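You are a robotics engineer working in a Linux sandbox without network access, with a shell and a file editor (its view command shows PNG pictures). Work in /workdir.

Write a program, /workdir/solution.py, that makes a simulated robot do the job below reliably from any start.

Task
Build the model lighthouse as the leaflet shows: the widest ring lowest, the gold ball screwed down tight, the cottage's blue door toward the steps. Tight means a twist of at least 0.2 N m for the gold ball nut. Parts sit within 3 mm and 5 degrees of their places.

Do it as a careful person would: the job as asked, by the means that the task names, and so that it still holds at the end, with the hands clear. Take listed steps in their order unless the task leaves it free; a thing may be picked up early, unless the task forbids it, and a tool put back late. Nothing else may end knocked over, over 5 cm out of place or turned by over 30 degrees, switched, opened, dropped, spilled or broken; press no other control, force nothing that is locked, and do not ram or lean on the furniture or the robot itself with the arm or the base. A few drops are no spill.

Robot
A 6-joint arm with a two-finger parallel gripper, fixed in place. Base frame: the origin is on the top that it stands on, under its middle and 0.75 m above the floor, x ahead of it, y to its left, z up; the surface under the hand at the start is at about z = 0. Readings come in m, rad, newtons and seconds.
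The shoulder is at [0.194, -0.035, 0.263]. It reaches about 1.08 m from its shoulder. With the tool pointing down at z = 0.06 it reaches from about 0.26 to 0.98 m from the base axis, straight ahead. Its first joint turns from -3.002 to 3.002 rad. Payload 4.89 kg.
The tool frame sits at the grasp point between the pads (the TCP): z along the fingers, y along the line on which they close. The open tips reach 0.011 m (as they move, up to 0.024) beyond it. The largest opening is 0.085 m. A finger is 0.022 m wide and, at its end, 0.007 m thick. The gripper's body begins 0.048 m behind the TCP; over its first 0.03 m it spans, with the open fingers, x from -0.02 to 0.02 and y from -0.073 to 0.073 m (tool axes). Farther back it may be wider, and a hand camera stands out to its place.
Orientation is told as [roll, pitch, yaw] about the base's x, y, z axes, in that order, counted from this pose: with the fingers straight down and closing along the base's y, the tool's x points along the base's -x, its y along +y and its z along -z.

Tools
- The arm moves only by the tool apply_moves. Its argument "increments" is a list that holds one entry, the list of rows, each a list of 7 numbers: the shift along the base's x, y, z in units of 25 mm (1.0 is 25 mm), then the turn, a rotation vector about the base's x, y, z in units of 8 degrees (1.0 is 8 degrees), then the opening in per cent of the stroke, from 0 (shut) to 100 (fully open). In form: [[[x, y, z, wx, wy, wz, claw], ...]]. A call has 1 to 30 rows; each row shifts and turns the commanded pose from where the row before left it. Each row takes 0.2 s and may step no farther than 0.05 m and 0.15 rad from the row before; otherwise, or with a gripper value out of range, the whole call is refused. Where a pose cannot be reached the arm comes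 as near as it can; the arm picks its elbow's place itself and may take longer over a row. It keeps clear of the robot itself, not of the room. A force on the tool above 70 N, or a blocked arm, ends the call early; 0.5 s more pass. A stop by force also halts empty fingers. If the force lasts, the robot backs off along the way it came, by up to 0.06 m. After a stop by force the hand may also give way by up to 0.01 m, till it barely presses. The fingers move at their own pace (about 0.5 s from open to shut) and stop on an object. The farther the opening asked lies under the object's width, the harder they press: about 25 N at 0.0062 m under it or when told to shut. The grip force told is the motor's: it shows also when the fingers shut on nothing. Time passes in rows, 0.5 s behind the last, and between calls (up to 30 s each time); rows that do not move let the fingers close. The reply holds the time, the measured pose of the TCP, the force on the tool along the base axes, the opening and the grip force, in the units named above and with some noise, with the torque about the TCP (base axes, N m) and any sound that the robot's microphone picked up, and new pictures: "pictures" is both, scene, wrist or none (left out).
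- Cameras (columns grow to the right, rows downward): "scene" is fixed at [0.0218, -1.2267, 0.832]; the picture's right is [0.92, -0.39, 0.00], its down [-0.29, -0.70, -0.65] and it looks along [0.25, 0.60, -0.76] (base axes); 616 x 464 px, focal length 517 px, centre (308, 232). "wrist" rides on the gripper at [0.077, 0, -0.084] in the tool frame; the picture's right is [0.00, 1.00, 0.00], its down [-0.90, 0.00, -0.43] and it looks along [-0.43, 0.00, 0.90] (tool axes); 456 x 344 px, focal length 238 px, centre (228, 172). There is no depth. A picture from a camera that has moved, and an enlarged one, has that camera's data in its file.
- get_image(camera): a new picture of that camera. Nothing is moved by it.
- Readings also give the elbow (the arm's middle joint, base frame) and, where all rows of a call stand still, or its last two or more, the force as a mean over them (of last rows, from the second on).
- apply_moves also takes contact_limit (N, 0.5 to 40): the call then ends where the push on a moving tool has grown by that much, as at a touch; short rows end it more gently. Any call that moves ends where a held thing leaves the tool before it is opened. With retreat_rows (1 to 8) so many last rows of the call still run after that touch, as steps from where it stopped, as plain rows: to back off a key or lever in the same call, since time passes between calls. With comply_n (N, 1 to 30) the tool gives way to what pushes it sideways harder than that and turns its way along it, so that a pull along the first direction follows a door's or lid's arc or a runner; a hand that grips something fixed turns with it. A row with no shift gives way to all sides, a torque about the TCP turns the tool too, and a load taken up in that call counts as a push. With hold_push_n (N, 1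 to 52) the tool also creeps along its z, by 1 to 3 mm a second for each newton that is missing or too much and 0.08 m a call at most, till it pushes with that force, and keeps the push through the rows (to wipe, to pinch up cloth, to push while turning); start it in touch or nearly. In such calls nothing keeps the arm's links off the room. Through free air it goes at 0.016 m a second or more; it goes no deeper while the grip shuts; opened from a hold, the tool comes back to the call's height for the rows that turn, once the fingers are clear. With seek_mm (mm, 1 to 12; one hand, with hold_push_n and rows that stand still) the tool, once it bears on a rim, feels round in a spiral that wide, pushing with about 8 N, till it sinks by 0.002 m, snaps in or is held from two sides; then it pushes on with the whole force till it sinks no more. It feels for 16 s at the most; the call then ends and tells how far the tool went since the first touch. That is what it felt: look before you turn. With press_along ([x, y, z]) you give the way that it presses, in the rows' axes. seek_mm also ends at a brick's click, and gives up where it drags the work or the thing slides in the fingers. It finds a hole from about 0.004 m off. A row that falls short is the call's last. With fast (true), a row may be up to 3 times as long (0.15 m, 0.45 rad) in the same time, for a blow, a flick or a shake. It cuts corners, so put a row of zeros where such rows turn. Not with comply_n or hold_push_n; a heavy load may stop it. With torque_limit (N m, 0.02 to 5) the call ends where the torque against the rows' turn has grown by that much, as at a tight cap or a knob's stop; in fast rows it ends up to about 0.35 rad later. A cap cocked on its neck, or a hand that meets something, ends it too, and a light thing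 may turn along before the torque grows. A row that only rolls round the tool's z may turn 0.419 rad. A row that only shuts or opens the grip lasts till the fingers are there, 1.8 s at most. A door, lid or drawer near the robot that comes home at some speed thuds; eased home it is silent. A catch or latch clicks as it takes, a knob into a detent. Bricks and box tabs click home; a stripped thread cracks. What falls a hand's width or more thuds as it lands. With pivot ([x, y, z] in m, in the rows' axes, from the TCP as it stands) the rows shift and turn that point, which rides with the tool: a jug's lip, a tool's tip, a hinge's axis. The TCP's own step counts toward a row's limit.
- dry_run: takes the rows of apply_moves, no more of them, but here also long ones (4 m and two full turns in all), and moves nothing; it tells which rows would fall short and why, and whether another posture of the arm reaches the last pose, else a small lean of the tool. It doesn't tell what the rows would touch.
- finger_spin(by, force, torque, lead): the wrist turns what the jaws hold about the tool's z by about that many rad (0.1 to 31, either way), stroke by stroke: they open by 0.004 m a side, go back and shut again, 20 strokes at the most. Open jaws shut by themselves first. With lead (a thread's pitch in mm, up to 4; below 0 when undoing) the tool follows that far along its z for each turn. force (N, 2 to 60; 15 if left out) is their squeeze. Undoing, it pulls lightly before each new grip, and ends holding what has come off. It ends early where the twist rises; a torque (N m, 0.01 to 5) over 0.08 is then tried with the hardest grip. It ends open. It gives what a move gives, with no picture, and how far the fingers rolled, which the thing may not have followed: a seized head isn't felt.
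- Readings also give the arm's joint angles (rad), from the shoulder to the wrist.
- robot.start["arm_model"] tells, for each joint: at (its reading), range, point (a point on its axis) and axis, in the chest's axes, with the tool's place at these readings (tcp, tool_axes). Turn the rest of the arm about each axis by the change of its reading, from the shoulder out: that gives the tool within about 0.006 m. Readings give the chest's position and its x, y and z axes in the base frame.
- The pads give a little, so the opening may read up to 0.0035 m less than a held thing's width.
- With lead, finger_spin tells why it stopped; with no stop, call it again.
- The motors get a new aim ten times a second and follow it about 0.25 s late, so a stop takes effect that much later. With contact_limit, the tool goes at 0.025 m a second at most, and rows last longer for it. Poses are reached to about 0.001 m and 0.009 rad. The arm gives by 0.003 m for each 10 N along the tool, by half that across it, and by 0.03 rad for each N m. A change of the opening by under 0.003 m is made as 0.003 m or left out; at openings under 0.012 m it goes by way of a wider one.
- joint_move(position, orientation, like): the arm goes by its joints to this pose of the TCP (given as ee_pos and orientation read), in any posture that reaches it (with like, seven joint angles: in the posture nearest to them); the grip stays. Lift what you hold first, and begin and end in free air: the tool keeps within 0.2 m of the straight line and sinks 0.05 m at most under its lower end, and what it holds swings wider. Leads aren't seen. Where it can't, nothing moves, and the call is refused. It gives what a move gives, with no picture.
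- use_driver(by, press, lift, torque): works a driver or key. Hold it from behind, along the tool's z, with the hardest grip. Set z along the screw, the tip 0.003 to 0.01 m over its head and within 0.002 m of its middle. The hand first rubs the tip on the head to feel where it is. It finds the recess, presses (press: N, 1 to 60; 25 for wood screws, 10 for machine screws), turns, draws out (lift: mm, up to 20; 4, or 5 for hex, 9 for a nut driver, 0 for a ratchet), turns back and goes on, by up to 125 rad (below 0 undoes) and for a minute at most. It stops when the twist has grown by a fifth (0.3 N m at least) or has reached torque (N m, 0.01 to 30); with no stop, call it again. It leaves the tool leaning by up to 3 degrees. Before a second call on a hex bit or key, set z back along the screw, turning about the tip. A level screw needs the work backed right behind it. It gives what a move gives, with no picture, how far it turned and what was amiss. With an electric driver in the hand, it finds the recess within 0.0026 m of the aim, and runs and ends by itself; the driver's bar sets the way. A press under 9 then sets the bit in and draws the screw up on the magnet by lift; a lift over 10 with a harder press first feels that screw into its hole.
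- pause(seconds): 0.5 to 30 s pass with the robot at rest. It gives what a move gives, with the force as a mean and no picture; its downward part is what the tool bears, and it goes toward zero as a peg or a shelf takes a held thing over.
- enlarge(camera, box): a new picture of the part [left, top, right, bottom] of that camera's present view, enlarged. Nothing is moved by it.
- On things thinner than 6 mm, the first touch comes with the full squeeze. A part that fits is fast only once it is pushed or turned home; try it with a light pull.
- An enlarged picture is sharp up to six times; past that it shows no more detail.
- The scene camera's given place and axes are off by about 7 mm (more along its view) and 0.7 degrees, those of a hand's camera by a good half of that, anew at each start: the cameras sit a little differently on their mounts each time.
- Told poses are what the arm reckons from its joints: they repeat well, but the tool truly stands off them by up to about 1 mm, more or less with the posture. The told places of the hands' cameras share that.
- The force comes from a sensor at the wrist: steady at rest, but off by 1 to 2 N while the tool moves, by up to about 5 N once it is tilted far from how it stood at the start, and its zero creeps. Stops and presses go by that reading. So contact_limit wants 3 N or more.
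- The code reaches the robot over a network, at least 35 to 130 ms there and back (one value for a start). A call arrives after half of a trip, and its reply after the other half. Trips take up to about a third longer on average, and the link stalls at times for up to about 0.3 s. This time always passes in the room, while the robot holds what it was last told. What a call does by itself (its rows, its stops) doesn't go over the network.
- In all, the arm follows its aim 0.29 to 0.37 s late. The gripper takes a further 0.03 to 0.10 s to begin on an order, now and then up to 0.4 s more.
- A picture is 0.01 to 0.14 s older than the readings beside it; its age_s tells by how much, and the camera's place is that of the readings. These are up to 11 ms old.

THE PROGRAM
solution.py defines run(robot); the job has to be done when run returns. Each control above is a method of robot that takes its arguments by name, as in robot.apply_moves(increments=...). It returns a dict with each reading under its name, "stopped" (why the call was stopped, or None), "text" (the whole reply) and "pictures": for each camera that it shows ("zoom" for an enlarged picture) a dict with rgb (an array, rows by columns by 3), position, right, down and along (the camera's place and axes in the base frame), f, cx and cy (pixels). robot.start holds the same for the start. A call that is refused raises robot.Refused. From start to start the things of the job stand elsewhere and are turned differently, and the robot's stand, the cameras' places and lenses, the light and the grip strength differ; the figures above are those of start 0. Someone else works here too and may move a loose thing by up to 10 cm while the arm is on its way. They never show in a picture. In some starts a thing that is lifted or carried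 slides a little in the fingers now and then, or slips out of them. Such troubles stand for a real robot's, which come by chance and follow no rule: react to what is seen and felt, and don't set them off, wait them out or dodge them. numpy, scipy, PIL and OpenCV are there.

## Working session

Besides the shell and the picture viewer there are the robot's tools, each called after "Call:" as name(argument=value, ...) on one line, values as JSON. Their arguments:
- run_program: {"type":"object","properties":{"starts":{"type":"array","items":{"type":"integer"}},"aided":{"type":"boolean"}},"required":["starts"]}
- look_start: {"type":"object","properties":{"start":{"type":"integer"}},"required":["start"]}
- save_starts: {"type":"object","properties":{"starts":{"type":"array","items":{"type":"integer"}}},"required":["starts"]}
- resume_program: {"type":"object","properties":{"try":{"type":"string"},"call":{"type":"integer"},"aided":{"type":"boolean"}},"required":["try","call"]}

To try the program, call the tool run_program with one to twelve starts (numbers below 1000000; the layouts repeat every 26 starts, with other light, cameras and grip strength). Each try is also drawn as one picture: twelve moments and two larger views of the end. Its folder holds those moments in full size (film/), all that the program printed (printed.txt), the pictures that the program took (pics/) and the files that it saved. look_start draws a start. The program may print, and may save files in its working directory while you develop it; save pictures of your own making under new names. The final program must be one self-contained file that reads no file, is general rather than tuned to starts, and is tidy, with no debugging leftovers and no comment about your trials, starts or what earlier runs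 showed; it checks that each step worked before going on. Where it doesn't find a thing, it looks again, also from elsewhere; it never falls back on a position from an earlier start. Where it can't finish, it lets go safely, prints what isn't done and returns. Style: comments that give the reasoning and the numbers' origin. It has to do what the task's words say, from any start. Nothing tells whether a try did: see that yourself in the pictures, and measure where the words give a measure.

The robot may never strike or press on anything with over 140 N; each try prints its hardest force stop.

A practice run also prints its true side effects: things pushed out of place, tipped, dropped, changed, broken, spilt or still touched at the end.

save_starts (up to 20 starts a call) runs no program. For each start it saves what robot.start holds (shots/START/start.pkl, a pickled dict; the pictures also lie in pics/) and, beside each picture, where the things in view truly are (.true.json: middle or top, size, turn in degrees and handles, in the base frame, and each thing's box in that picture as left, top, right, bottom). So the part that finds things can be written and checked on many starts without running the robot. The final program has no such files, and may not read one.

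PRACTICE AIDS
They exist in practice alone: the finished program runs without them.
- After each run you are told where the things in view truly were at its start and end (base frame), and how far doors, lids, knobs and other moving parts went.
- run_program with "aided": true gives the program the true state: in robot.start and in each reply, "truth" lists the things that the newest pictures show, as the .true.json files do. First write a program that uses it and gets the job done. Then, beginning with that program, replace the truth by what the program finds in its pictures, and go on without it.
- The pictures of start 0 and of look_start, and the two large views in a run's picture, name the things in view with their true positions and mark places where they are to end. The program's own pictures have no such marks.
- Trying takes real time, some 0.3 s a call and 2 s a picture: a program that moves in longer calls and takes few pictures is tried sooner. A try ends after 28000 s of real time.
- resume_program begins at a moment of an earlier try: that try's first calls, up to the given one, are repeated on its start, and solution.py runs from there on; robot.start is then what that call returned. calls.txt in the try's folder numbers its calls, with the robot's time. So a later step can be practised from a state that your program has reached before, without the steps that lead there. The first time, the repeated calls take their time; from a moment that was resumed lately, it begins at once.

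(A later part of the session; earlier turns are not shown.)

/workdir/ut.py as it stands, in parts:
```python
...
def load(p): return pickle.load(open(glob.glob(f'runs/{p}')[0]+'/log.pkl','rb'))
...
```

```bash
cd /workdir && cat bl.py && cat > y1.py <<'EOF'
import pickle,sys,numpy as np
for run in sys.argv[1:]:
    d=pickle.load(open(f'runs/{run}/log.pkl','rb'))
    last={}
    print(run)
    for e in d['log']:
        for t in e['truth'] or []:
            if t['name'] in ('cottage roof','white cottage') or 'rock' in t['name']:
                o=last.get(t['name'])
                if o is None or np.linalg.norm(np.subtract(o[1]['centre'],t['centre']))>0.0015:
                    print('  #',o and o[0],'->',e['n'],e['kind'],t['name'],t['centre'],t.get('yaw'),t.get('tilt'))
                    last[t['name']]=[e['n'],t]
                else: o[0]=e['n']
EOF
python3 y1.py 029_start201 029_start203
```

```text
exec(open('ut.py').read())
def ba(groups,mount,views_all,use_f=False,zs=0.05*MM,shift=0.6*MM,use_k=False):
    """groups: list of [shape,pose,views]"""
    nG=len(groups); nV=sum(len(g[2]) for g in groups); N=7+6*nG+3*nV
    sigma=np.r_[[4*MM]*3,[0.4*DEG]*3,0.02 if use_f else 1e-7,np.tile([0.02,0.02,zs,1e-4,1e-4,0.5],nG),[shift]*(3*nV)]
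    for i,g in enumerate(groups):
        if g[0].round: sigma[7+6*i+5]=1e-4
    guess=[g[1].copy() for g in groups]; sh=np.zeros((nV,3)); fs=0
    for v in views_all: v.f0=getattr(v,'f0',v.f); v.f=v.f0
    for slack in np.array([2,1.4,1,0.6,0.35,0.2,0.2])*MM:
        tr=[];k=0
        for i,g in enumerate(groups):
            for v in g[2]: tr.append((i,k,Trace(v,g[0],shifted(g[1],sh[k]),2.5*slack))); k+=1
        for it in range(3):
            st=np.r_[mount.error,fs,np.concatenate([step_between(a,g[1]) for a,g in zip(guess,groups)]),sh.ravel()]
            H=np.diag(sigma**-2.); b=st/sigma**2; sc=[]
            for i,k,t in tr:
                if len(t.local)<8: continue
                P=shifted(groups[i][1],sh[k]); off,trust=t.misfit(P,slack); bp,bm=t.slopes(P); sc.append(trust.mean())
                px=t.view.project(apply(P,t.local))-t.view.centre
                R=np.zeros((len(off),N)); R[:,:6]=bm; R[:,6]=(px*t.normal).sum(1)/t.scale; R[:,7+6*i:13+6*i]=bp; o=7+6*nG+3*k; R[:,o:o+3]=bp[:,:3]
                w=trust*min(1,60/len(off))/((slack/2)**2+(0.3/t.scale)**2); H+=R.T@(R*w[:,None]); b+=R.T@(off*w)
            s=-np.linalg.solve(H,b); mount.error=mount.error+s[:6]; fs+=s[6]
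            for v in views_all: v.f=v.f0*(1+fs)
            for i,g in enumerate(groups): g[1]=nudged(g[1],s[7+6*i:13+6*i])
            sh+=s[7+6*nG:].reshape(-1,3)
    return fs,sh,np.sqrt(np.diag(np.linalg.inv(H))[:7]),np.mean(sc)
RN={k.name:n for n,k in NAMES.items()}
def groups_of(L,m,rock=True,parts=True):
    G=[]; T={}
    for e in L['log']:
        for t in e['truth'] or []: T.setdefault(t['name'],t)
    def V(e,sub):
        v=view_of(e,subjects=sub); v.mount=m; v.e=e; return v
    if rock:
        cal=[e for e in L['log'] if 'calibrate' in e['stack'] and e['pic']['f']>600][:8]
        R=next(e['rock'] for e in L['log'] if 'search' in e['stack']).copy(); R[2,3]=0
        G.append([ROCK_MARKS,R,[V(e,[ROCK]) for e in cal]])
    if parts:
      for k in PARTS:
        es=[e for e in L['log'] if e['kind']==k.name and e['zoom'] and ('inspect' in e['stack'] and 'glance' not in e['stack'] or e['stack'][1]=='take')]
        if not es or T[RN[k.name]]['tilt']>1 or k in (NUT,GLASS): continue
        tk=[i for i,e in enumerate(es) if e['stack'][1]=='take']
        es=es[max(tk[0]-2,0):tk[0]+1] if tk else es[-2:]
        P=es[-1]['loose'][k.name]; P=levelled(k,P,(0.008,))
        if P is not None: G.append([k.shape,P,[V(e,[k]) for e in es]])
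    return G

def calviews(L,m):
    cal=[e for e in L['log'] if 'calibrate' in e['stack'] and e['kind'] is None]
    vs=[view_of(e,subjects=[ROCK]) for e in cal]
    for v in vs: v.mount=m
    return cal[0]['rock'].copy(),vs[0:6:2],vs[1:6:2]+vs[6:]
LEVEL=np.array([0.02,0.02,1e-5,1e-4,1e-4,0.5])
from PIL import Image
029_start201
  # None -> 4 None grey model rock [0.156, -0.57, 0.112] 74.0 0
  # None -> 4 None white cottage [0.326, -0.756, 0.021] -100.0 12
  # None -> 4 None cottage roof [0.362, -0.857, 0.025] 83.0 0
  # 59 -> 61 cottage white cottage [0.326, -0.757, 0.065] -99.0 12
  # 61 -> 63 cottage white cottage [0.164, -0.458, 0.1] 171.0 65
  # 63 -> 66 cottage white cottage [0.047, -0.528, 0.118] 21.0 35
  # 66 -> 68 cottage white cottage [0.154, -0.518, 0.075] 74.0 0
  # 68 -> 70 cottage white cottage [0.154, -0.518, 0.052] 74.0 0
  # 70 -> 77 cottage white cottage [0.154, -0.518, 0.039] 74.0 0
  # 91 -> 93 cottage roof cottage roof [0.362, -0.857, 0.069] 83.0 0
  # 93 -> 95 cottage roof cottage roof [0.065, -0.546, 0.096] 74.0 0
  # 95 -> 97 cottage roof cottage roof [0.217, -0.589, 0.095] 74.0 0
  # 97 -> 99 cottage roof cottage roof [0.154, -0.519, 0.099] 74.0 0
  # 99 -> 101 cottage roof cottage roof [0.154, -0.519, 0.076] 74.0 0
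  # 101 -> 107 cottage roof cottage roof [0.154, -0.519, 0.065] 74.0 0
  # 134 -> 165 widest white ring white cottage [0.145, -0.379, 0.024] -121.0 95
  # 134 -> 165 widest white ring cottage roof [0.217, -0.267, 0.025] -138.0 0
  # 262 -> 267 narrow red ring cottage roof [0.205, -0.265, 0.025] -174.0 0
  # 481 -> 491 gold ball nut grey model rock [0.154, -0.57, 0.112] 73.0 0
  # 530 -> 532 cottage white cottage [0.145, -0.379, 0.068] -121.0 95
  # 532 -> 534 cottage white cottage [0.338, -0.418, 0.06] -150.0 1
  # 534 -> 540 cottage white cottage [0.338, -0.418, 0.015] -150.0 0
  # 555 -> 557 cottage white cottage [0.338, -0.418, 0.06] -150.0 0
  # 557 -> 559 cottage white cottage [0.177, -0.413, 0.125] -180.0 20
  # 559 -> 561 cottage white cottage [0.227, -0.59, 0.124] 31.0 50
  # 561 -> 563 cottage white cottage [0.154, -0.516, 0.076] 73.0 0
  # 563 -> 565 cottage white cottage [0.154, -0.517, 0.053] 73.0 0
  # 565 -> 572 cottage white cottage [0.153, -0.517, 0.039] 73.0 0
  # 586 -> 588 cottage roof cottage roof [0.205, -0.265, 0.07] -174.0 0
  # 588 -> 590 cottage roof cottage roof [0.064, -0.544, 0.096] -107.0 0
  # 590 -> 592 cottage roof cottage roof [0.214, -0.589, 0.096] -107.0 0
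  # 592 -> 594 cottage roof cottage roof [0.154, -0.518, 0.099] -107.0 0
  # 594 -> 596 cottage roof cottage roof [0.154, -0.517, 0.076] -107.0 0
  # 596 -> 602 cottage roof cottage roof [0.154, -0.518, 0.065] -107.0 0
029_start203
  # None -> 4 None grey model rock [0.258, -0.607, 0.112] 177.0 0
  # None -> 4 None white cottage [0.392, -0.813, 0.022] -157.0 15
  # None -> 4 None cottage roof [0.443, -0.92, 0.021] 85.0 30
  # 65 -> 67 cottage white cottage [0.392, -0.813, 0.067] -157.0 15
  # 67 -> 69 cottage white cottage [0.147, -0.705, 0.103] 177.0 0
  # 69 -> 71 cottage white cottage [0.259, -0.71, 0.102] 177.0 0
  # 71 -> 73 cottage white cottage [0.208, -0.622, 0.075] 177.0 0
  # 73 -> 75 cottage white cottage [0.208, -0.621, 0.052] 177.0 0
  # 75 -> 81 cottage white cottage [0.208, -0.622, 0.039] 177.0 0
  # 95 -> 97 cottage roof cottage roof [0.444, -0.92, 0.066] 85.0 27
  # 97 -> 99 cottage roof cottage roof [0.415, -0.486, 0.06] 90.0 3
  # 99 -> 105 cottage roof cottage roof [0.415, -0.486, 0.017] 90.0 0
  # 115 -> 117 cottage roof cottage roof [0.415, -0.486, 0.061] 90.0 0
  # 117 -> 120 cottage roof cottage roof [0.126, -0.679, 0.084] -2.0 0
  # 120 -> 122 cottage roof cottage roof [0.248, -0.691, 0.099] -3.0 0
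  # 122 -> 124 cottage roof cottage roof [0.208, -0.621, 0.099] -3.0 0
  # 124 -> 126 cottage roof cottage roof [0.208, -0.621, 0.076] -3.0 0
  # 126 -> 132 cottage roof cottage roof [0.208, -0.622, 0.065] -3.0 0
  # 592 -> 601 gold ball nut grey model rock [0.26, -0.607, 0.112] 178.0 0
  # 592 -> 601 gold ball nut cottage roof [0.2, -0.837, 0.025] 42.0 0
  # 631 -> 633 cottage roof cottage roof [0.2, -0.837, 0.069] 42.0 0
  # 633 -> 635 cottage roof cottage roof [0.134, -0.691, 0.142] -48.0 35
  # 635 -> 638 cottage roof cottage roof [0.232, -0.557, 0.119] 72.0 50
  # 638 -> 641 cottage roof cottage roof [0.21, -0.622, 0.099] 177.0 0
  # 641 -> 643 cottage roof cottage roof [0.21, -0.623, 0.076] 177.0 0
  # 643 -> 649 cottage roof white cottage [0.21, -0.622, 0.039] 177.0 0
  # 643 -> 649 cottage roof cottage roof [0.21, -0.623, 0.065] 177.0 0
```

```bash
cd /workdir && cat > y2.py <<'EOF'
import pickle,sys,numpy as np
run,a,b=sys.argv[1],int(sys.argv[2]),int(sys.argv[3])
d=pickle.load(open(f'runs/{run}/log.pkl','rb'))
for n,name,kw,r in d['calls']:
    if a<=n<=b and 'ee_pos' in r and name not in('enlarge','get_image'):
        rows=np.array(kw['increments'][0]) if 'increments' in kw else None
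        print(n,name[:6],'t',round(r['time'],1),'' if rows is None else (len(rows),np.round(rows[:,:3].sum(0)*25,1).tolist()),{k:v for k,v in kw.items() if k!='increments'},np.round(np.array(r['ee_pos'])*1e3,1).tolist(),r['ft_force'],round(r['opening']*1e3,1),str(r['stopped'])[:70], [l for l in r['text'].split('\n') if 'heard' in l or 'sound' in l])
EOF
python3 y2.py 029_start201 130 150; awk '/== widest white/,/== wide red/' runs/029_start201/notes.txt | cut -c1-170; python3 y2.py 029_start203 588 602;  awk '/== gold/,0' runs/029_start203/notes.txt | cut -c1-200 | head -50
```

```text
130 apply_ t 353.7 (6, [0.0, 0.0, -22.9]) {'contact_limit': 5} [128.2, -619.9, 255.3] [0.4, -0.6, 0.2] 56.8 None []
132 apply_ t 358.5 (20, [0.0, 0.0, -26.6]) {'contact_limit': 6} [128.1, -620.0, 235.3] [0.4, -0.1, 1.2] 56.8 stopped in row 18: the force on the tool changed by as much as was ask []
133 apply_ t 359.9 (6, [0.1, 0.1, -6.3]) {'contact_limit': 6} [128.1, -620.0, 235.3] [0.6, 0.0, 1.0] 56.8 stopped in row 4: the force on the tool changed by as much as was aske []
135 apply_ t 361.7 (2, [0.0, 0.7, 2.0]) {} [128.3, -619.9, 237.0] [0.6, -0.3, -0.1] 56.8 None []
136 apply_ t 363.4 (6, [-0.0, 0.1, -6.9]) {'contact_limit': 6} [128.5, -620.2, 235.0] [0.5, 0.0, 1.0] 56.8 stopped in row 5: the force on the tool changed by as much as was aske []
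137 apply_ t 364.6 (2, [-0.4, -0.5, 2.3]) {} [127.8, -620.0, 236.9] [2.0, -1.2, 0.0] 56.8 None []
138 apply_ t 366.2 (6, [0.1, -0.1, -6.9]) {'contact_limit': 6} [127.6, -620.4, 235.1] [0.8, -0.6, 1.1] 56.8 stopped in row 5: the force on the tool changed by as much as was aske []
139 apply_ t 367.5 (2, [-0.1, 0.8, 2.2]) {} [127.8, -619.9, 237.0] [0.9, -2.6, -0.7] 56.8 None []
140 apply_ t 369.2 (6, [-0.1, 0.1, -6.9]) {'contact_limit': 6} [128.1, -620.1, 235.0] [0.7, -0.7, 0.7] 56.8 stopped in row 5: the force on the tool changed by as much as was aske []
141 apply_ t 370.4 (2, [0.6, -0.3, 2.3]) {} [127.7, -619.9, 236.7] [-0.1, -2.9, -0.9] 56.8 None []
142 apply_ t 372.1 (6, [0.2, -0.1, -6.9]) {'contact_limit': 6} [127.8, -620.0, 235.0] [0.6, -0.2, 1.1] 56.8 stopped in row 5: the force on the tool changed by as much as was aske []
143 apply_ t 373.3 (2, [-0.3, -0.3, 2.3]) {} [127.8, -620.0, 237.2] [0.5, -0.3, -0.2] 56.8 None []
144 apply_ t 375.0 (6, [-0.1, -0.1, -7.0]) {'contact_limit': 6} [127.8, -619.8, 235.0] [0.7, 0.2, 0.8] 56.8 stopped in row 5: the force on the tool changed by as much as was aske []
145 apply_ t 376.1 (2, [0.9, 0.1, 2.3]) {} [128.6, -620.1, 237.4] [-0.7, -0.5, -0.1] 56.8 None []
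146 apply_ t 378.0 (7, [0.0, 0.1, -7.0]) {'contact_limit': 6} [128.7, -620.1, 235.1] [0.2, -0.4, 1.1] 56.8 stopped in row 6: the force on the tool changed by as much as was aske []
147 apply_ t 379.2 (2, [-0.6, 1.5, 2.2]) {} [127.7, -619.3, 237.3] [-0.7, -4.5, -1.7] 56.8 None []
148 apply_ t 380.9 (7, [0.1, 0.1, -7.0]) {'contact_limit': 6} [127.6, -619.4, 235.0] [-0.1, -3.1, 0.1] 56.8 stopped in row 6: the force on the tool changed by as much as was aske []
149 apply_ t 382.1 (2, [0.5, -2.0, 2.3]) {} [128.1, -620.0, 237.0] [-2.4, -1.1, -1.4] 56.8 None []
150 apply_ t 383.8 (6, [-0.0, -0.3, -6.9]) {'contact_limit': 6} [128.0, -620.2, 234.9] [-0.2, -0.7, 1.2] 56.8 stopped in row 5: the force on the tool changed by as much as was aske []
== widest white ring call 109 t 305.1
inspect widest white ring 0.87 [367.6, -175.6, 21.0] tilt 15.37 [0.5, 0.2, -0.2]
   vs truth [-0.4, -0.6, 1.0] tilt 15
plan widest white ring 0.9 0.0 lean -50 tip [-4.0, 0.0, 12.6] flaw 0.44 cost 0.08 open 12
  before 0.86 1.0 [1.1, -0.1, -0.1] 0.08
  shut 56.8 59.1 22.1 [0.3, -0.4, 1.1] [-0.1, -0.2, 0.4]
  first 0.88 [-0.2, -0.1, 0.5] [-0.1  0.1 -0.2]
  hold 0.84 0.84 [0.0, 0.0, 0.0] across 0.0 turned 0.01 opening 56.8
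  sight 0.79 1.0 [-0.2, 1.5, -0.2] 0.0 [0.6, -0.4, -0.2]
  hold 0.73 0.82 [-0.1, 0.2, 0.7] across 0.4 turned 1.89 opening 56.8
  hold 0.72 0.83 [-0.2, 0.3, 0.7] across 0.4 turned 1.92 opening 56.8
  down True left 185.6 [-0.1, -0.1] [0.6, 0.0, 1.0] 56.8
  hold 0.68 0.86 [-0.5, 0.4, 0.9] across 0.4 turned 1.73 opening 56.8
   probe 0.7 0 [0.4, -0.2, -0.3] [0.5, 0.0, 1.0] True
   probe 0.7 1 [-0.5, -0.4, -0.2] [0.8, -0.6, 1.1] True
   probe 0.7 2 [0.0, -0.1, -0.3] [0.7, -0.7, 0.7] True
   #140 TRUTH moved narrow red tower ring [0.25, -0.226, 0.021] -> [0.253, -0.221, 0.021] yaw -90.0 -96.0 tilt 0
   probe 0.7 3 [-0.3, 0.0, -0.3] [0.6, -0.2, 1.1] True
   probe 0.7 4 [-0.3, 0.2, -0.3] [0.7, 0.2, 0.8] True
   probe 0.7 5 [0.6, -0.1, -0.2] [0.2, -0.4, 1.1] True
   probe 1.4 0 [-0.5, 0.6, -0.3] [-0.1, -3.1, 0.1] True
   probe 1.4 1 [-0.1, -0.2, -0.4] [-0.2, -0.7, 1.2] True
   probe 1.4 2 [-0.1, 0.2, -0.4] [-0.1, -0.5, 1.1] True
   probe 1.4 3 [0.1, -0.1, -0.4] [-0.2, 0.0, 0.7] True
   probe 1.4 4 [-0.6, -0.1, -5.2] [0.5, -0.3, -0.3] False
  down True left 0.5 [-0.5, -0.2] [1.1, -0.1, 1.0] 56.8
  seated 0.77 0.96 [0.5, 1.4, 0.8] 0.48 0.49
== wide red ring call 168 t 428.6
589 apply_ t 1175.8 (6, [-90.7, 42.8, 17.8]) {} [302.1, -625.3, 282.4] [0.3, -0.2, 0.4] 25.9 None []
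591 apply_ t 1178.3 (6, [0.0, 0.0, -23.0]) {'contact_limit': 5} [302.0, -625.3, 259.9] [-0.7, -0.1, 0.7] 25.9 None []
593 apply_ t 1181.3 (13, [0.0, 0.0, -15.9]) {'contact_limit': 6} [302.4, -625.8, 249.3] [-0.3, 0.2, 1.6] 25.9 stopped in row 12: the force on the tool changed by as much as was ask []
594 apply_ t 1182.8 (6, [-0.2, 0.5, -5.6]) {'contact_limit': 6} [302.4, -625.8, 249.3] [0.1, -0.2, 1.4] 25.9 stopped in row 5: the force on the tool changed by as much as was aske []
595 finger t 1247.7  {'by': 31, 'force': 20, 'torque': 0.35, 'lead': 1.25} [302.8, -625.4, 246.5] [-0.2, 0.3, 0.9] 39.2 None []
596 finger t 1310.2  {'by': 31, 'force': 20, 'torque': 0.35, 'lead': 1.25} [303.0, -625.9, 243.4] [-0.2, -0.1, 0.5] 39.2 None []
597 finger t 1358.3  {'by': 31, 'force': 20, 'torque': 0.35, 'lead': 1.25} [303.7, -625.9, 242.0] [-0.7, 0.6, 0.6] 39.2 the twist at the wrist rose to the torque asked for []
598 apply_ t 1359.2 (1, [0.0, 0.0, 0.0]) {} [303.7, -625.9, 242.0] [-0.5, 0.2, 0.8] 39.2 None []
599 apply_ t 1360.7 (4, [0.6, -1.0, 50.0]) {} [304.2, -626.5, 292.7] [0.2, 0.1, 0.3] 39.2 None []
600 apply_ t 1363.7 (11, [-51.6, -22.9, 38.6]) {} [252.3, -649.3, 331.1] [4.9, -2.8, 2.5] 39.2 None []
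602 apply_ t 1366.2 (8, [83.2, 66.9, -0.1]) {} [335.5, -582.6, 331.5] [3.0, -1.8, 3.0] 39.2 None []
== gold ball nut call 567 t 1133.6
  spot [189.6, -888.4] [('gold ball nut', 0.95, True)]
inspect gold ball nut 0.82 [175.1, -882.6, 19.5] tilt 0.0 [-0.3, -0.2, -0.9]
   vs truth [1.0, 0.3, -0.5] tilt 0
plan gold ball nut 0.9 0.0 lean 0 tip [0.0, 0.0, 5.0] flaw 0.00 cost 0.06 open 12
  before 0.87 1.0 [-0.8, 0.2, 1.3] 0.1
  shut 25.9 26.0 20.8 [-0.2, 0.2, 1.3] [-0.2, -0.1, -0.1]
  first 0.75 [0.6, -0.2, -1.2] [0. 0. 0.]
  hold 0.72 0.72 [0.1, -0.0, -0.0] across 0.1 turned 0.0 opening 25.9
  sight 0.83 0.72 [-1.0, -0.8, 0.9] 0.0 [0.3, -0.3, 0.5]
  hold 0.6 0.72 [1.3, 0.2, -1.3] across 0.3 turned 0.0 opening 25.9
  hold 0.65 0.65 [0.2, 0.0, 0.1] across 0.2 turned 0.0 opening 25.9
  down True left -0.7 [0.1, -0.5] [0.1, -0.2, 1.4] 25.9
  spin [0.5, -0.1, 5.2] ['fingers rolled: 18.326', 'strokes: 7'] 1247.7
  spin [0.7, -0.6, 2.1] ['fingers rolled: 15.708', 'strokes: 6'] 1310.2
  spin [1.4, -0.6, 0.7] ['strokes: 5', 'stopped: the twist at the wrist rose to the torque asked for'] 1358.3
  seated 0.73 0.91 [0.8, -0.4, -0.8] 1.91 1.92
  seated 0.26 0.89 [-0.1, 5.8, -2.2] 3.94 4.22
    door 1 [0.8]
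    door -1 [-0.21]
    door -1 [-0.05]
    door 1 [-0.21]
  seated 0.81 0.94 [2.3, -0.3, 0.5] 0.17 0.58
== cottage roof call 611 t 1393.8
  seated 0.24 0.88 [-0.9, 6.4, -2.6] 4.02 4.14
  spot [225.9, -829.3] [('cottage roof', 0.9, True)]
  spot [253.3, -616.7] []
  scan [205.5, -621.4] 698 1
inspect cottage roof 0.89 [201.5, -836.4, 25.7] tilt 0.0 [-0.2, -0.4, 0.7]
   vs truth [1.5, 0.6, 0.7] tilt 0
plan cottage roof 0.9 0.0 lean 0 tip [0.0, 0.0, 4.0] flaw 0.00 cost 0.13 open 12
  before 0.86 1.0 [-0.2, 0.1, 0.5] 0.14
  shut 44.0 44.0 19.2 [-0.3, 0.3, 1.3] [-0.2, 0.2, 0.1]
  first 0.69 [0.1, 0.2, -0.5] [ 0.4 -0.1  0.2]
  hold 0.66 0.66 [0.0, -0.1, 0.0] across 0.1 turned 0.03 opening 44.0
  sight 0.81 1.0 [-0.2, -0.6, 0.4] 0.35 [0.6, -1.8, 0.2]
  hold 0.56 0.73 [0.0, -0.4, 0.4] across 0.5 turned 0.13 opening 44.0
  hold 0.75 0.75 [0.1, -0.2, 0.1] across 0.2 turned 0.05 opening 44.0
  down True left 1.5 [-0.4, -0.3] [-0.5, 0.4, 1.6] 44.0
  seated 0.8 0.96 [1.6, 0.4, 0.4] 0.29 0.35
  seated 0.77 0.97 [-0.2, 0.1, 0.3] 0.24 0.31
```

```bash
cd /workdir && ls runs/029_start201 runs/029_start201/film; python3 y2.py 029_start201 151 164 | cut -c1-150; grep -n "MISHAP\|heard\|^==\|HOOK\|  down\|seated" runs/029_start186/notes.txt | sed -n '/== lens/,$p' | cut -c1-160
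```

```text
runs/029_start201:
calls.txt
film
film.png
log.pkl
notes.txt
pics
printed.txt
solution.py

runs/029_start201/film:
00_0s.png
01_51s.png
02_98s.png
03_188s.png
04_266s.png
05_370s.png
06_523s.png
07_721s.png
08_938s.png
09_1196s.png
10_1401s.png
11_1571s.png
151 apply_ t 385.0 (2, [-0.9, 1.2, 2.4]) {} [127.9, -619.6, 236.8] [-1.5, -1.9, -1.2] 56.8 None []
152 apply_ t 386.7 (6, [-0.2, 0.1, -6.9]) {'contact_limit': 6} [128.0, -619.8, 234.9] [-0.1, -0.5, 1.1] 56.8 stopped in row 5: the force on the tool c
153 apply_ t 387.8 (2, [1.1, -1.2, 2.4]) {} [128.2, -619.8, 236.9] [-2.5, -0.5, -0.8] 56.8 None []
154 apply_ t 389.6 (6, [0.2, -0.2, -6.9]) {'contact_limit': 6} [128.2, -620.1, 234.9] [-0.2, 0.0, 0.7] 56.8 stopped in row 5: the force on the tool ch
155 apply_ t 390.8 (2, [-1.5, 0.1, 2.4]) {} [127.4, -620.0, 236.9] [0.6, -0.3, -0.5] 56.8 None []
156 apply_ t 392.8 (6, [-0.1, 0.0, -6.9]) {'contact_limit': 6} [127.5, -620.1, 230.1] [0.5, -0.3, -0.3] 56.8 None []
157 apply_ t 394.0 (2, [0.0, 0.0, -1.4]) {'contact_limit': 6} [127.3, -620.1, 229.1] [0.5, -0.3, -0.1] 56.8 None []
158 apply_ t 400.8 (30, [0.0, 0.0, -146.9]) {'contact_limit': 12} [127.2, -620.1, 81.6] [0.7, -0.3, -0.2] 56.8 None []
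159 apply_ t 402.8 (6, [-0.1, 0.0, -24.4]) {'contact_limit': 12} [127.6, -620.0, 57.1] [0.6, -0.4, 0.2] 56.8 None []
160 apply_ t 405.3 (11, [0.0, 0.0, -13.4]) {'contact_limit': 6} [127.8, -619.6, 50.2] [0.7, -0.3, 1.2] 56.8 stopped in row 10: the force on the tool c
161 apply_ t 406.7 (6, [-0.7, -0.4, -6.1]) {'contact_limit': 6} [127.7, -620.1, 50.2] [1.1, -0.1, 1.0] 56.8 stopped in row 4: the force on the tool ch
162 apply_ t 407.9 (1, [0.0, 0.0, 0.0]) {} [127.8, -620.1, 50.1] [0.8, -0.3, 0.2] 68.5 None []
163 apply_ t 409.4 (4, [-0.5, -38.2, 32.2]) {} [127.0, -657.9, 81.8] [0.9, -0.5, 0.0] 68.5 None []
164 apply_ t 417.4 (30, [27.3, 64.8, 40.9]) {} [153.9, -593.2, 122.9] [-0.3, -0.2, 0.3] 68.5 None []
183:== lens call 386 t 809.3
192:HOOK miss [-0.4, -2.2]
195:  down True left 61.6 [-0.1, -0.2] [-0.4, -0.3, 2.0] 19.9
198:  down True left 47.9 [-0.5, 1.7] [0.2, -0.3, 1.9] 19.9
203:  down True left 1.7 [-0.4, 1.6] [0.0, 0.2, 2.3] 19.9
204:  seated 0.77 0.93 [0.3, 1.6, 1.1] 0.2 0.19
205:== lantern glass call 432 t 880.6
215:HOOK miss [-2.3, -1.9]
218:  down True left 5.6 [0.2, -0.3] [-0.8, 0.2, 2.7] 37.6
219:  seated 0.34 0.97 [-3.4, -2.0, 2.8] 3.37 3.38
220:== round roof call 464 t 940.3
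233:HOOK miss [2.1, -0.6]
236:  down True left 33.1 [0.1, 0.1] [-0.3, -0.1, 2.3] 47.7
250:  down True left 5.2 [2.8, 0.8] [-0.8, 0.2, 2.3] 47.7
251:  seated 0.75 0.95 [-0.7, 1.3, 4.1] 3.62 3.62
268:HOOK miss [-0.1, 2.2]
271:  down True left 33.2 [-0.1, -0.0] [-1.0, -0.4, 1.9] 48.1
275:  down True left 19.5 [0.6, -1.4] [-0.7, 0.0, 1.5] 48.1
303:MISHAP call 622 it did not go down onto its seat
314:HOOK miss [-2.2, -0.1]
317:  down True left 32.9 [0.2, 0.7] [-0.7, -0.1, 2.5] 47.3
323:  down True left 4.4 [1.8, 0.2] [-0.5, 0.2, 2.7] 46.8
324:  seated 0.76 0.96 [-0.6, 0.9, 3.8] 4.04 4.05
333:HOOK miss [-2.2, 0.4]
336:  down True left 33.3 [-0.0, 0.3] [-0.8, -0.1, 1.8] 46.8
340:  down True left 19.1 [1.1, -0.7] [-0.6, 0.2, 1.9] 46.8
347:  down True left 4.9 [1.9, -0.4] [-0.3, 0.2, 2.2] 46.8
348:  seated 0.76 0.96 [-0.6, 0.8, 3.7] 4.08 4.08
359:HOOK miss [1.6, -1.5]
362:  down True left 33.1 [0.0, 0.2] [-0.5, -0.3, 2.2] 47.7
367:  down True left 5.6 [-1.7, 1.3] [0.0, -0.2, 2.4] 47.3
368:  seated 0.76 0.95 [-0.7, 1.7, 3.8] 4.04 4.05
377:HOOK miss [1.5, -1.6]
380:  down True left 33.4 [0.1, -0.6] [-1.0, 0.0, 2.3] 47.7
389:  down True left 19.5 [-0.9, 2.4] [-0.7, -0.6, 1.5] 46.4
394:  down True left 5.3 [-1.1, 2.0] [-1.0, -0.5, 2.9] 46.4
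395:  seated 0.76 0.95 [-1.0, 1.1, 3.6] 4.31 4.31
404:HOOK miss [1.8, -1.3]
407:  down True left 33.3 [0.1, 0.0] [0.2, -0.3, 1.9] 47.7
418:  down True left 5.0 [-1.6, 1.3] [-0.2, -0.4, 2.6] 47.7
419:  seated 0.77 0.95 [-1.0, 1.0, 3.9] 3.95 3.96
428:HOOK miss [-0.4, 2.2]
431:  down True left 19.7 [0.0, -0.2] [0.0, -0.2, 2.5] 46.8
460:MISHAP call 956 it did not go down onto its seat
464:   #961 ['heard: thud']
466:   #962 ['heard: thud, thud']
626:MISHAP call 1198 not to be found: round roof
```

```bash
cd /workdir && grep -n "MISHAP" runs/029_*/notes.txt | cut -c1-140; cat > y3.py <<'EOF'
import pickle,sys,numpy as np
run,a,b=sys.argv[1],int(sys.argv[2]),int(sys.argv[3])
d=pickle.load(open(f'runs/{run}/log.pkl','rb'))
S=np.zeros(3);P=None;out=''
for n,name,kw,r in d['calls']:
    if a<=n<=b and name=='apply_moves':
        rows=np.array(kw['increments'][0]); 
        if P is None: P=np.array(r['ee_pos'])
        else: S+=rows[:,:3].sum(0)*25
        s='%d cmd%s pos%s F%s '%(n,np.round(S[:2],1).tolist(),np.round((np.array(r['ee_pos'])-P)*1e3,1).tolist(),r['ft_force'])
        if 'contact_limit' in kw: print(out,'|',s); out=''
        else: out+=s
EOF
python3 y3.py 029_start186 900 956
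```

```text
runs/029_start146/notes.txt:117:MISHAP call 260 it slipped out of the fingers
runs/029_start146/notes.txt:189:MISHAP call 423 the fingers missed it
runs/029_start146/notes.txt:197:MISHAP call 436 it slipped out of the fingers
runs/029_start157/notes.txt:100:MISHAP call 210 it slipped out of the fingers
runs/029_start157/notes.txt:246:MISHAP call 528 it slipped out of the fingers
runs/029_start157/notes.txt:326:MISHAP call 706 it could not be set down handily
runs/029_start157/notes.txt:363:MISHAP call 794 it could not be set down handily
runs/029_start157/notes.txt:400:MISHAP call 882 it could not be set down handily
runs/029_start157/notes.txt:437:MISHAP call 970 it could not be set down handily
runs/029_start157/notes.txt:474:MISHAP call 1058 it could not be set down handily
runs/029_start157/notes.txt:482:MISHAP call 1073 it slipped out of the fingers
runs/029_start157/notes.txt:522:MISHAP call 1167 it could not be set down handily
runs/029_start157/notes.txt:559:MISHAP call 1255 it could not be set down handily
runs/029_start157/notes.txt:597:MISHAP call 1344 it could not be set down handily
runs/029_start186/notes.txt:303:MISHAP call 622 it did not go down onto its seat
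runs/029_start186/notes.txt:460:MISHAP call 956 it did not go down onto its seat
runs/029_start186/notes.txt:626:MISHAP call 1198 not to be found: round roof
runs/029_start190/notes.txt:117:MISHAP call 243 it has been moved
runs/029_start193/notes.txt:177:MISHAP call 377 it did not go down onto its seat
runs/029_start193/notes.txt:279:MISHAP call 585 it has been moved
runs/029_start197/notes.txt:214:MISHAP call 465 it has been moved
runs/029_start203/notes.txt:107:MISHAP call 214 it did not go down onto its seat
runs/029_start205/notes.txt:110:MISHAP call 226 it did not go down onto its seat
runs/029_start207/notes.txt:184:MISHAP call 401 the fingers met something on their way down
 | 901 cmd[0.0, 0.0] pos[0.0, 0.0, 0.0] F[-0.1, -0.5, 2.7] 
 | 902 cmd[-0.0, 0.2] pos[0.0, 0.0, 0.0] F[0.0, -0.2, 2.5] 
904 cmd[-0.1, 0.9] pos[-0.2, 0.0, 1.6] F[1.9, -3.3, 1.6]  | 905 cmd[-0.1, 1.0] pos[-0.1, 0.0, -0.1] F[-0.6, -0.5, 1.9] 
906 cmd[0.1, 0.3] pos[0.0, 0.1, 1.4] F[-0.2, -0.5, 1.6]  | 907 cmd[0.1, 0.2] pos[-0.3, -0.2, -0.3] F[0.3, -0.4, 1.8] 
908 cmd[-0.2, 0.6] pos[0.1, 0.0, 1.7] F[-0.3, 0.0, 1.2]  | 909 cmd[-0.4, 0.6] pos[-0.2, -0.1, -0.3] F[0.2, -0.7, 1.7] 
910 cmd[0.5, 0.5] pos[1.1, -0.3, 1.9] F[-0.2, -0.5, 1.1]  | 911 cmd[0.4, 0.5] pos[1.0, -0.2, -0.4] F[0.0, -0.2, 1.8] 
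912 cmd[-1.1, 0.3] pos[-0.3, -0.3, 2.3] F[0.7, -0.8, 1.6]  | 913 cmd[-1.2, 0.2] pos[-0.6, -0.9, -0.1] F[0.1, -0.6, 2.4] 
914 cmd[-0.1, 1.6] pos[0.2, 0.2, 1.5] F[-0.7, -2.0, 1.5]  | 915 cmd[0.0, 1.6] pos[0.2, 0.1, -0.3] F[0.1, -0.5, 2.0] 
916 cmd[-0.4, 2.9] pos[0.9, 1.8, 1.8] F[3.3, -3.5, 0.1]  | 917 cmd[-0.7, 2.8] pos[1.0, 1.7, -0.5] F[2.7, -3.4, 1.4] 
918 cmd[-1.4, -0.2] pos[0.7, -0.4, 1.3] F[5.2, -0.4, 0.2]  | 919 cmd[-1.5, -0.4] pos[0.5, -0.5, -0.3] F[2.9, 0.9, 2.5] 
920 cmd[-3.2, 0.8] pos[-1.2, 0.4, 1.0] F[6.0, -1.1, -0.1]  | 921 cmd[-3.2, 0.9] pos[0.2, -0.5, -0.3] F[5.8, -2.1, 1.1] 
922 cmd[-2.2, 0.6] pos[-0.5, -0.1, 1.0] F[4.7, -1.8, -0.3]  | 923 cmd[-1.9, 0.5] pos[0.5, -0.8, -0.4] F[4.4, -1.0, 1.8] 
924 cmd[-3.7, 1.0] pos[-2.1, 0.7, 1.8] F[5.2, -1.5, 0.8]  | 925 cmd[-3.6, 0.8] pos[-0.2, -0.6, 0.0] F[5.9, -2.3, 1.3] 
926 cmd[-2.0, 1.7] pos[-1.4, 0.9, 1.3] F[3.4, -3.6, -0.7]  | 927 cmd[-1.5, 1.6] pos[0.1, 0.8, 0.1] F[3.2, -4.3, 0.3] 
928 cmd[-2.4, -0.4] pos[-0.8, -0.2, 1.4] F[5.8, -1.1, 0.6]  | 929 cmd[-2.4, -0.6] pos[0.2, -1.4, -0.5] F[4.8, -2.3, 1.0] 
930 cmd[-1.8, 2.0] pos[-1.1, 1.7, 1.9] F[3.6, -4.4, -0.4]  | 931 cmd[-1.4, 1.9] pos[-0.1, 1.0, 0.6] F[4.3, -2.9, -0.7] 
932 cmd[-1.7, 2.9] pos[-1.1, 2.4, 1.8] F[3.8, -4.1, 0.1]  | 933 cmd[-1.5, 2.9] pos[0.5, 1.6, 0.1] F[3.4, -4.2, 0.6] 
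934 cmd[-1.6, -0.8] pos[-0.7, 0.1, 1.1] F[5.9, -0.6, -0.1]  | 935 cmd[-1.4, -1.2] pos[0.4, -1.2, -0.3] F[4.7, -1.5, 1.8] 
936 cmd[-3.2, 1.6] pos[-2.7, 1.5, 2.4] F[4.3, -3.7, 0.4]  | 937 cmd[-2.9, 1.6] pos[-1.5, 0.7, 1.5] F[4.1, -4.6, 0.5] 
938 cmd[-0.1, -0.7] pos[-0.5, 0.0, 1.2] F[4.5, -2.0, -0.9]  | 939 cmd[0.3, -1.0] pos[0.7, -0.9, -0.4] F[2.4, -2.8, 1.7] 
940 cmd[-2.4, 0.6] pos[-2.1, 0.8, 1.7] F[5.8, -2.7, 0.7]  | 941 cmd[-2.3, 0.6] pos[-0.9, -0.1, 0.3] F[5.9, -2.2, 1.6] 
942 cmd[0.5, -0.0] pos[0.2, -0.1, 1.6] F[2.9, -3.6, -0.8]  | 943 cmd[0.9, -0.2] pos[0.9, -0.5, -0.3] F[0.6, -0.4, 2.0] 
944 cmd[-2.1, -0.0] pos[-0.1, -0.1, 1.9] F[6.2, -1.2, 0.4]  | 945 cmd[-2.5, -0.1] pos[0.4, -1.6, -0.3] F[4.9, -0.9, 1.4] 
946 cmd[-0.8, 1.9] pos[0.0, 0.5, 1.6] F[3.0, -3.9, -1.1]  | 947 cmd[-0.4, 1.9] pos[1.0, -0.1, -0.3] F[2.5, -3.9, -0.7] 
948 cmd[-3.0, 0.6] pos[-0.5, 0.9, 2.9] F[6.8, -0.7, 0.6]  | 949 cmd[-3.2, 0.1] pos[0.8, -1.5, -0.6] F[1.8, -1.4, 0.2] 
950 cmd[-2.4, 3.0] pos[2.3, 1.1, 2.2] F[3.3, -4.1, -0.5]  | 951 cmd[-2.6, 3.1] pos[2.5, 1.2, -0.1] F[2.7, -3.4, -1.1] 
952 cmd[-5.8, -0.1] pos[-0.5, -1.2, 2.1] F[6.2, -1.5, 1.7]  | 953 cmd[-5.8, -0.3] pos[0.5, -2.5, 0.1] F[5.1, -2.0, 0.8] 
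954 cmd[-5.6, 4.2] pos[-1.3, 1.7, 2.9] F[3.5, -5.1, 1.1]  | 955 cmd[-5.2, 4.3] pos[0.4, 1.0, 1.6] F[3.6, -3.7, -0.2] 
```

```bash
cd /workdir && grep -n "def feel_down" -A14 src_bak5/e_arm.py; grep -n "def lower" -A32 src_bak5/k_job.py; cat > y4.py <<'EOF'
import glob,re,sys,numpy as np,collections
L=collections.defaultdict(list)
for pat in sys.argv[1:]:
  for f in sorted(glob.glob(f'runs/{pat}/notes.txt')):
    kind=None; left=None
    for l in open(f):
        if l.startswith('=='): kind=l[3:].split(' call')[0]; left=None
        m=re.match(r'  down \w+ left (\S+)',l)
        if m: left=float(m[1])
        m=re.match(r'  seated (\S+) (\S+) \[(\S+), (\S+), (\S+)\] (\S+) (\S+)',l)
        if m and left is not None:
            L[kind].append((left,float(m[1]),np.hypot(float(m[3]),float(m[4])),float(m[5]),min(float(m[6]),180-float(m[6])),f.split('/')[1])); left=None
for k,v in L.items():
    a=np.array([x[:5] for x in v]); print('%-22s n%3d'%(k,len(a)),' | '.join(n+' '+' '.join('%.2g'%x for x in np.percentile(a[:,i],[0,5,50,95,100])) for i,n in enumerate(['left','score','xy','z','tilt'])))
for x in sorted(L['lantern glass'])[-8:]: print(x)
for x in sorted(L['lantern glass'],key=lambda x:x[1])[:8]: print(x)
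EOF
python3 y4.py '02[1-9]_*'
```

```text
172:    def feel_down(self, width):
173-        """Press down lightly and feel round in a spiral (mm) until the held part sinks in."""
174-        self.follow([self.aim] * 5, hold_push_n=6, seek_mm=width, press_along=[0, 0, -1])
175-        self.aim = self.tool
176-        return self.reply["stopped"]
135:    def lower(self, goal):
136-        """Lower the held part until it rests at that pose, feeling round wherever it catches."""
137-        arm, hold, leeway = self.arm, self.hold, leeway_of(self.hold.kind)
138-
139-        def left():
140-            return (arm.tool @ hold.inside)[2, 3] - goal[2, 3]
141-
142-        # Feeling round draws the light rock along, so it is not done twice for a mere 2 mm.
143-        near = leeway
144-        for width in (3, 4, 6, None):
145-            touched = arm.touch_down(shifted(arm.aim, -(left() + 5 * MM) * UP), 5)
146-            if near < left() < sliding_from(hold.kind):
147-                # Only friction holds it up here, and feeling round would shake the rock by its rod.
148-                note("  rubs left", mm(left()), arm.reply["ft_force"])
149-                touched = arm.touch_down(shifted(arm.aim, -(left() + 5 * MM) * UP), 12)
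150-            note("  down", touched, "left", mm(left()), mm(arm.tool[:2, 3] - self.where_to[:2, 3]), arm.reply["ft_force"], mm(arm.opening))
151-            if left() < near or (hold.slid() and left() < near):
152-                return touched
153-            if width:
154-                before, caught_at = left(), arm.aim
155-                stopped = arm.feel_down(width)
156-                note("  seek", (stopped or "")[18:90], "left", mm(left()), mm(arm.tool[:2, 3] - self.where_to[:2, 3]), arm.reply["ft_force"], mm(arm.opening))
157-                near = 1.4 * leeway
158-                if left() > max(before - 1.5 * MM, near):       # no hole there: back to the middle, or it strays
159-                    arm.line(shifted(arm.aim, 2 * MM * UP), rest=0)
160-                    arm.line(shifted(caught_at, 2 * MM * UP))
161-        return False
162-
163-    def fit_on(self, kind):
164-        """Put the held part on its seat, and let go."""
165-        arm, world, hold = self.arm, self.world, self.hold
166-        entry = entry_of(kind)
167-        by_its_ends = kind is NUT and hold.width < NUT.height + 0.7 * MM
widest white ring      n 35 left 0.1 0.24 0.8 1.8 5.3 | score 0.75 0.77 0.8 0.83 0.85 | xy 0.14 0.28 0.64 1.6 2.1 | z 0.3 0.4 0.7 1.1 1.3 | tilt 0.02 0.047 0.47 0.62 0.72
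wide red ring          n 35 left -1.2 -0.33 0.6 1.9 4.1 | score 0.64 0.67 0.77 0.81 0.81 | xy 0.22 0.28 0.67 1.7 2.2 | z -0.9 -0.53 -0.1 0.4 0.5 | tilt 0.2 0.27 0.58 0.99 1.1
middle white ring      n 35 left 0.2 0.2 0.9 1.4 1.7 | score 0.73 0.74 0.79 0.83 0.85 | xy 0.2 0.27 0.67 1.3 1.7 | z 0.4 0.5 1 1.4 1.8 | tilt 0.26 0.29 0.6 0.8 0.83
narrow red ring        n 35 left -1.4 -0.83 0.1 1 1.5 | score 0.72 0.72 0.76 0.78 0.79 | xy 0.22 0.22 0.89 1.6 2.7 | z -1 -0.76 0 0.2 0.4 | tilt 0.36 0.45 0.83 1 1.2
narrowest white ring   n 35 left 0.2 0.37 1.2 1.9 2.7 | score 0.75 0.77 0.81 0.84 0.85 | xy 0.85 1.1 1.5 2.4 2.7 | z 0.3 0.47 0.8 1.2 1.3 | tilt 0.18 0.38 0.65 0.89 0.95
gallery                n 35 left -1.6 -0.5 1.1 1.6 1.8 | score 0.51 0.52 0.56 0.59 0.61 | xy 0.1 0.13 0.71 1.5 1.8 | z -0.2 0.17 0.5 1 1.1 | tilt 0.05 0.06 0.15 0.36 0.41
lens                   n 35 left 0.2 0.6 1.4 2.4 2.8 | score 0.68 0.69 0.75 0.79 0.8 | xy 0.3 0.37 1.1 1.8 2 | z 0.5 0.67 1 1.5 1.5 | tilt 0.06 0.094 0.24 0.44 0.56
lantern glass          n 39 left 0.4 0.78 2.6 5.6 6.6 | score 0.34 0.38 0.51 0.57 0.62 | xy 0.36 0.6 1.5 3.6 4.3 | z 0.2 0.74 1.4 2.8 2.9 | tilt 0.07 0.11 0.43 4.8 6.6
round roof             n 39 left 0 0.1 0.9 5.2 5.6 | score 0.65 0.66 0.72 0.77 0.77 | xy 0.28 0.32 0.94 1.8 2 | z -0.5 0.09 0.6 3.8 4.1 | tilt 0.15 0.37 0.93 4 4.3
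gold ball nut          n 33 left -2.2 -1.6 -0.4 1.6 2.7 | score 0.18 0.46 0.73 0.78 0.79 | xy 0.36 0.66 2.7 4.9 5.8 | z -1.1 -0.88 1.3 2.1 6.6 | tilt 0.05 0.2 1.3 10 18
cottage                n 36 left -0.5 0.25 0.8 1.5 1.8 | score 0.77 0.78 0.86 0.9 0.91 | xy 0.14 0.29 0.95 2.1 2.1 | z 0 0.18 0.5 0.93 1.1 | tilt 0.07 0.085 0.23 0.43 0.52
cottage roof           n 37 left 0.3 0.3 1 1.6 1.9 | score 0.71 0.73 0.8 0.9 0.91 | xy 0.14 0.22 0.94 2.2 2.4 | z -0.6 -0.2 0.2 0.92 1 | tilt 0.03 0.038 0.24 0.62 0.79
(4.7, 0.38, np.float64(1.4866068747318504), 2.2, 4.61, '029_start193')
(4.7, 0.51, np.float64(3.5510561809129406), 1.4, 0.44, '029_start184')
(4.8, 0.41, np.float64(2.0615528128088303), 1.8, 6.17, '029_start193')
(5.1, 0.37, np.float64(1.9026297590440446), 2.8, 4.2, '029_start193')
(5.2, 0.53, np.float64(4.254409477236529), 1.4, 0.63, '029_start190')
(5.6, 0.34, np.float64(3.944616584663204), 2.8, 3.37, '029_start186')
(5.9, 0.62, np.float64(0.6082762530298219), 2.9, 6.58, '029_start190')
(6.6, 0.55, np.float64(1.9104973174542799), 1.1, 0.47, '022_start156')
(5.6, 0.34, np.float64(3.944616584663204), 2.8, 3.37, '029_start186')
(5.1, 0.37, np.float64(1.9026297590440446), 2.8, 4.2, '029_start193')
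(4.7, 0.38, np.float64(1.4866068747318504), 2.2, 4.61, '029_start193')
(4.8, 0.41, np.float64(2.0615528128088303), 1.8, 6.17, '029_start193')
(2.7, 0.45, np.float64(1.2041594578792296), 0.2, 0.66, '022_start70')
(0.6, 0.45, np.float64(1.0770329614269007), 0.8, 0.79, '029_start203')
(3.9, 0.46, np.float64(1.0295630140987), 0.9, 0.62, '022_start169')
(2.3, 0.48, np.float64(1.8601075237738276), 1.6, 0.47, '021_start138')
```

```bash
cd /workdir && cat >> y4.py <<'EOF'
print([(x[0],x[1],round(x[4],1),x[5][9:]) for x in sorted(L['lantern glass'])])
print([(x[0],x[1],x[3],round(x[4],1),x[5][9:]) for x in sorted(L['gold ball nut'])])
EOF
python3 y4.py '02[1-9]_*' | tail -2; for r in 029_start193 022_start156 029_start184; do awk '/== lantern/,/== round/' runs/$r/notes.txt | grep -v "spot\|scan" | cut -c1-130 | head -18; done
```

```text
[(0.4, 0.48, 1.3, '207'), (0.6, 0.45, 0.8, '203'), (0.8, 0.5, 0.2, '157'), (0.8, 0.52, 0.3, '146'), (0.8, 0.56, 0.2, '197'), (1.6, 0.49, 0.2, '144'), (1.8, 0.51, 0.5, '138'), (1.9, 0.51, 0.4, '64'), (1.9, 0.53, 0.4, '139'), (2.0, 0.54, 0.1, '146'), (2.0, 0.57, 0.2, '145'), (2.1, 0.48, 0.3, '138'), (2.2, 0.57, 0.1, '205'), (2.3, 0.48, 0.5, '138'), (2.3, 0.51, 0.3, '176'), (2.4, 0.5, 0.4, '155'), (2.4, 0.57, 0.2, '63'), (2.5, 0.52, 0.1, '132'), (2.5, 0.56, 0.4, '136'), (2.6, 0.55, 0.2, '153'), (2.7, 0.45, 0.7, '70'), (2.7, 0.48, 0.8, '155'), (2.8, 0.52, 0.3, '135'), (2.9, 0.53, 0.7, '193'), (2.9, 0.55, 0.3, '201'), (3.0, 0.53, 0.2, '146'), (3.0, 0.54, 0.2, '63'), (3.2, 0.51, 0.5, '159'), (3.2, 0.59, 0.2, '56'), (3.8, 0.49, 0.6, '163'), (3.9, 0.46, 0.6, '169'), (4.7, 0.38, 4.6, '193'), (4.7, 0.51, 0.4, '184'), (4.8, 0.41, 6.2, '193'), (5.1, 0.37, 4.2, '193'), (5.2, 0.53, 0.6, '190'), (5.6, 0.34, 3.4, '186'), (5.9, 0.62, 6.6, '190'), (6.6, 0.55, 0.5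, '156')]
[(-2.2, 0.7, 1.8, 1.3, '197'), (-1.8, 0.72, -0.8, 2.6, '144'), (-1.5, 0.64, 1.2, 5.1, '138'), (-1.5, 0.79, 1.7, 0.7, '139'), (-1.4, 0.73, 1.7, 1.3, '207'), (-1.2, 0.76, 1.4, 0.7, '64'), (-0.9, 0.75, 0.9, 0.2, '193'), (-0.9, 0.75, 1.1, 0.5, '153'), (-0.7, 0.73, -0.8, 1.9, '203'), (-0.7, 0.77, 1.1, 0.9, '205'), (-0.6, 0.66, 0.6, 1.5, '132'), (-0.6, 0.78, 1.7, 1.5, '145'), (-0.5, 0.67, 1.7, 3.7, '138'), (-0.5, 0.74, 1.5, 2.5, '176'), (-0.5, 0.75, 1.3, 2.3, '201'), (-0.4, 0.65, 1.3, 4.1, '190'), (-0.4, 0.73, -1.1, 2.4, '156'), (-0.2, 0.75, 1.9, 0.6, '63'), (-0.2, 0.78, 1.7, 0.6, '135'), (-0.1, 0.69, 2.3, 0.4, '146'), (0.0, 0.67, 0.7, 3.0, '138'), (0.1, 0.76, 0.2, 0.8, '70'), (0.4, 0.72, 1.3, 1.3, '163'), (0.4, 0.78, 0.9, 1.0, '63'), (0.6, 0.76, 1.1, 0.9, '56'), (0.7, 0.76, 6.6, 0.1, '136'), (0.8, 0.72, 1.3, 2.3, '159'), (1.1, 0.7, 1.7, 2.2, '155'), (1.2, 0.7, 1.5, 1.6, '146'), (1.2, 0.71, 0.8, 0.5, '169'), (1.3, 0.73, 1.9, 0.2, '184'), (2.0, 0.2, -0.2, 17.6, '155'), (2.7, 0.18, -1.0, 17.9, '193')]
== lantern glass call 508 t 914.8
inspect lantern glass 0.64 [184.3, -946.5, 25.0] tilt 0.0 [0.2, -1.8, -0.0]
   vs truth [-0.7, 1.4, 1.0] tilt 0
plan lantern glass 0.9 0.0 lean 15 tip [0.2, 0.0, 15.4] flaw 0.13 cost 0.03 open 12
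  before 0.65 1.0 [0.1, 1.3, 2.0] 0.23
  shut 37.2 37.8 26.3 [-0.4, 0.2, -0.7] [0.5, -0.3, 0.2]
  first 0.63 [0.7, 0.1, -1.2] [ 0.  -0.4 -0. ]
  hold 0.61 0.61 [0.1, 0.0, 0.0] across 0.1 turned 0.03 opening 37.2
  sight 0.63 1.0 [-0.9, -1.2, 1.2] 0.0 [0.1, -0.5, -0.1]
HOOK miss [-2.9, -0.9]
  hold 0.57 0.57 [-0.1, -0.0, -0.0] across 0.1 turned 0.02 opening 37.2
  hold 0.54 0.54 [0.1, -0.0, 0.0] across 0.1 turned 0.03 opening 37.2
  down True left 5.1 [0.0, -0.3] [-0.8, 0.4, -0.3] 37.2
  seated 0.37 0.97 [-1.9, 0.1, 2.8] 4.2 4.2
inspect lantern glass 0.26 [578.4, -585.1, 25.6] tilt 74.3 [0.4, 0.1, 0.5]
inspect lantern glass 0.22 [531.3, -572.8, 26.8] tilt 90.0 [-0.1, -0.3, 0.0]
inspect lantern glass 0.42 [300.7, -618.8, 19.7] tilt 90.0 [0.2, -0.4, 0.5]
   vs truth [33.7, -40.8, -157.3] tilt 7
== lantern glass call 376 t 751.7
inspect lantern glass 0.57 [169.9, -932.0, 25.8] tilt 0.0 [0.8, -1.6, 0.8]
   vs truth [0.8, 2.0, 1.8] tilt 0
plan lantern glass 0.9 0.0 lean 15 tip [0.2, 0.0, 15.4] flaw 0.13 cost 0.03 open 12
  before 0.55 1.0 [0.3, 1.0, 1.2] 0.09
  shut 36.8 37.8 35.4 [-1.2, 0.8, 0.5] [-0.1, 0.1, -0.4]
  first 0.61 [-0.2, 0.3, 1.3] depth 1.1 [ 0.3 -0.4 -0.1]
  hold 0.53 0.53 [0.1, -0.0, 0.0] across 0.1 turned 0.03 opening 36.8
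  sight 0.65 1.0 [0.1, -0.2, 0.5] 0.0 [0.4, -0.2, 0.1]
  hold 0.53 0.53 [0.2, 0.0, 0.1] across 0.2 turned 0.05 opening 36.8
  hold 0.47 0.54 [0.5, 0.2, -0.2] across 0.4 turned 0.14 opening 36.8
  down True left 6.6 [0.2, -0.3] [-0.2, 0.6, 0.8] 36.8
   #401 TRUTH moved lantern glass [0.268, -0.562, 0.179] -> [0.267, -0.56, 0.175] yaw -60.0 -58.0 tilt 0
  seated 0.55 0.97 [0.2, 1.9, 1.1] 0.47 0.47
== round roof call 407 t 799.7
== lantern glass call 500 t 1080.5
inspect lantern glass 0.22 [220.4, -906.4, 22.6] tilt 40.05 [0.0, 0.0, -0.0]
inspect lantern glass 0.62 [309.8, -911.0, 24.8] tilt 0.0 [-1.0, -0.8, -0.4]
   vs truth [0.8, 1.0, 0.8] tilt 0
plan lantern glass 0.9 0.0 lean 15 tip [0.2, 0.0, 15.4] flaw 0.13 cost 0.03 open 12
  before 0.57 1.0 [-0.5, 1.1, 1.8] 0.16
  shut 38.0 37.8 36.5 [0.4, -0.1, -0.1] [0.1, 0.4, 0.2]
  first 0.58 [0.5, -0.0, -0.6] [-0.  -0.2  0. ]
  hold 0.52 0.52 [0.1, -0.0, 0.1] across 0.1 turned 0.05 opening 38.0
  sight 0.7 1.0 [-0.0, -0.9, 0.6] 0.0 [0.0, 0.2, -0.1]
HOOK miss [1.0, -2.8]
  hold 0.61 0.61 [0.1, -0.0, 0.0] across 0.1 turned 0.03 opening 38.0
  hold 0.59 0.59 [0.0, 0.1, 0.0] across 0.1 turned 0.02 opening 38.0
  down True left 4.7 [-0.2, 0.0] [0.0, -0.7, 1.0] 38.0
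   #536 TRUTH moved lantern glass [0.263, -0.649, 0.179] -> [0.262, -0.647, 0.175] yaw -91.0 -91.0 tilt 0
  seated 0.51 0.97 [-0.6, 3.5, 1.4] 0.44 0.44
== round roof call 542 t 1160.2
```

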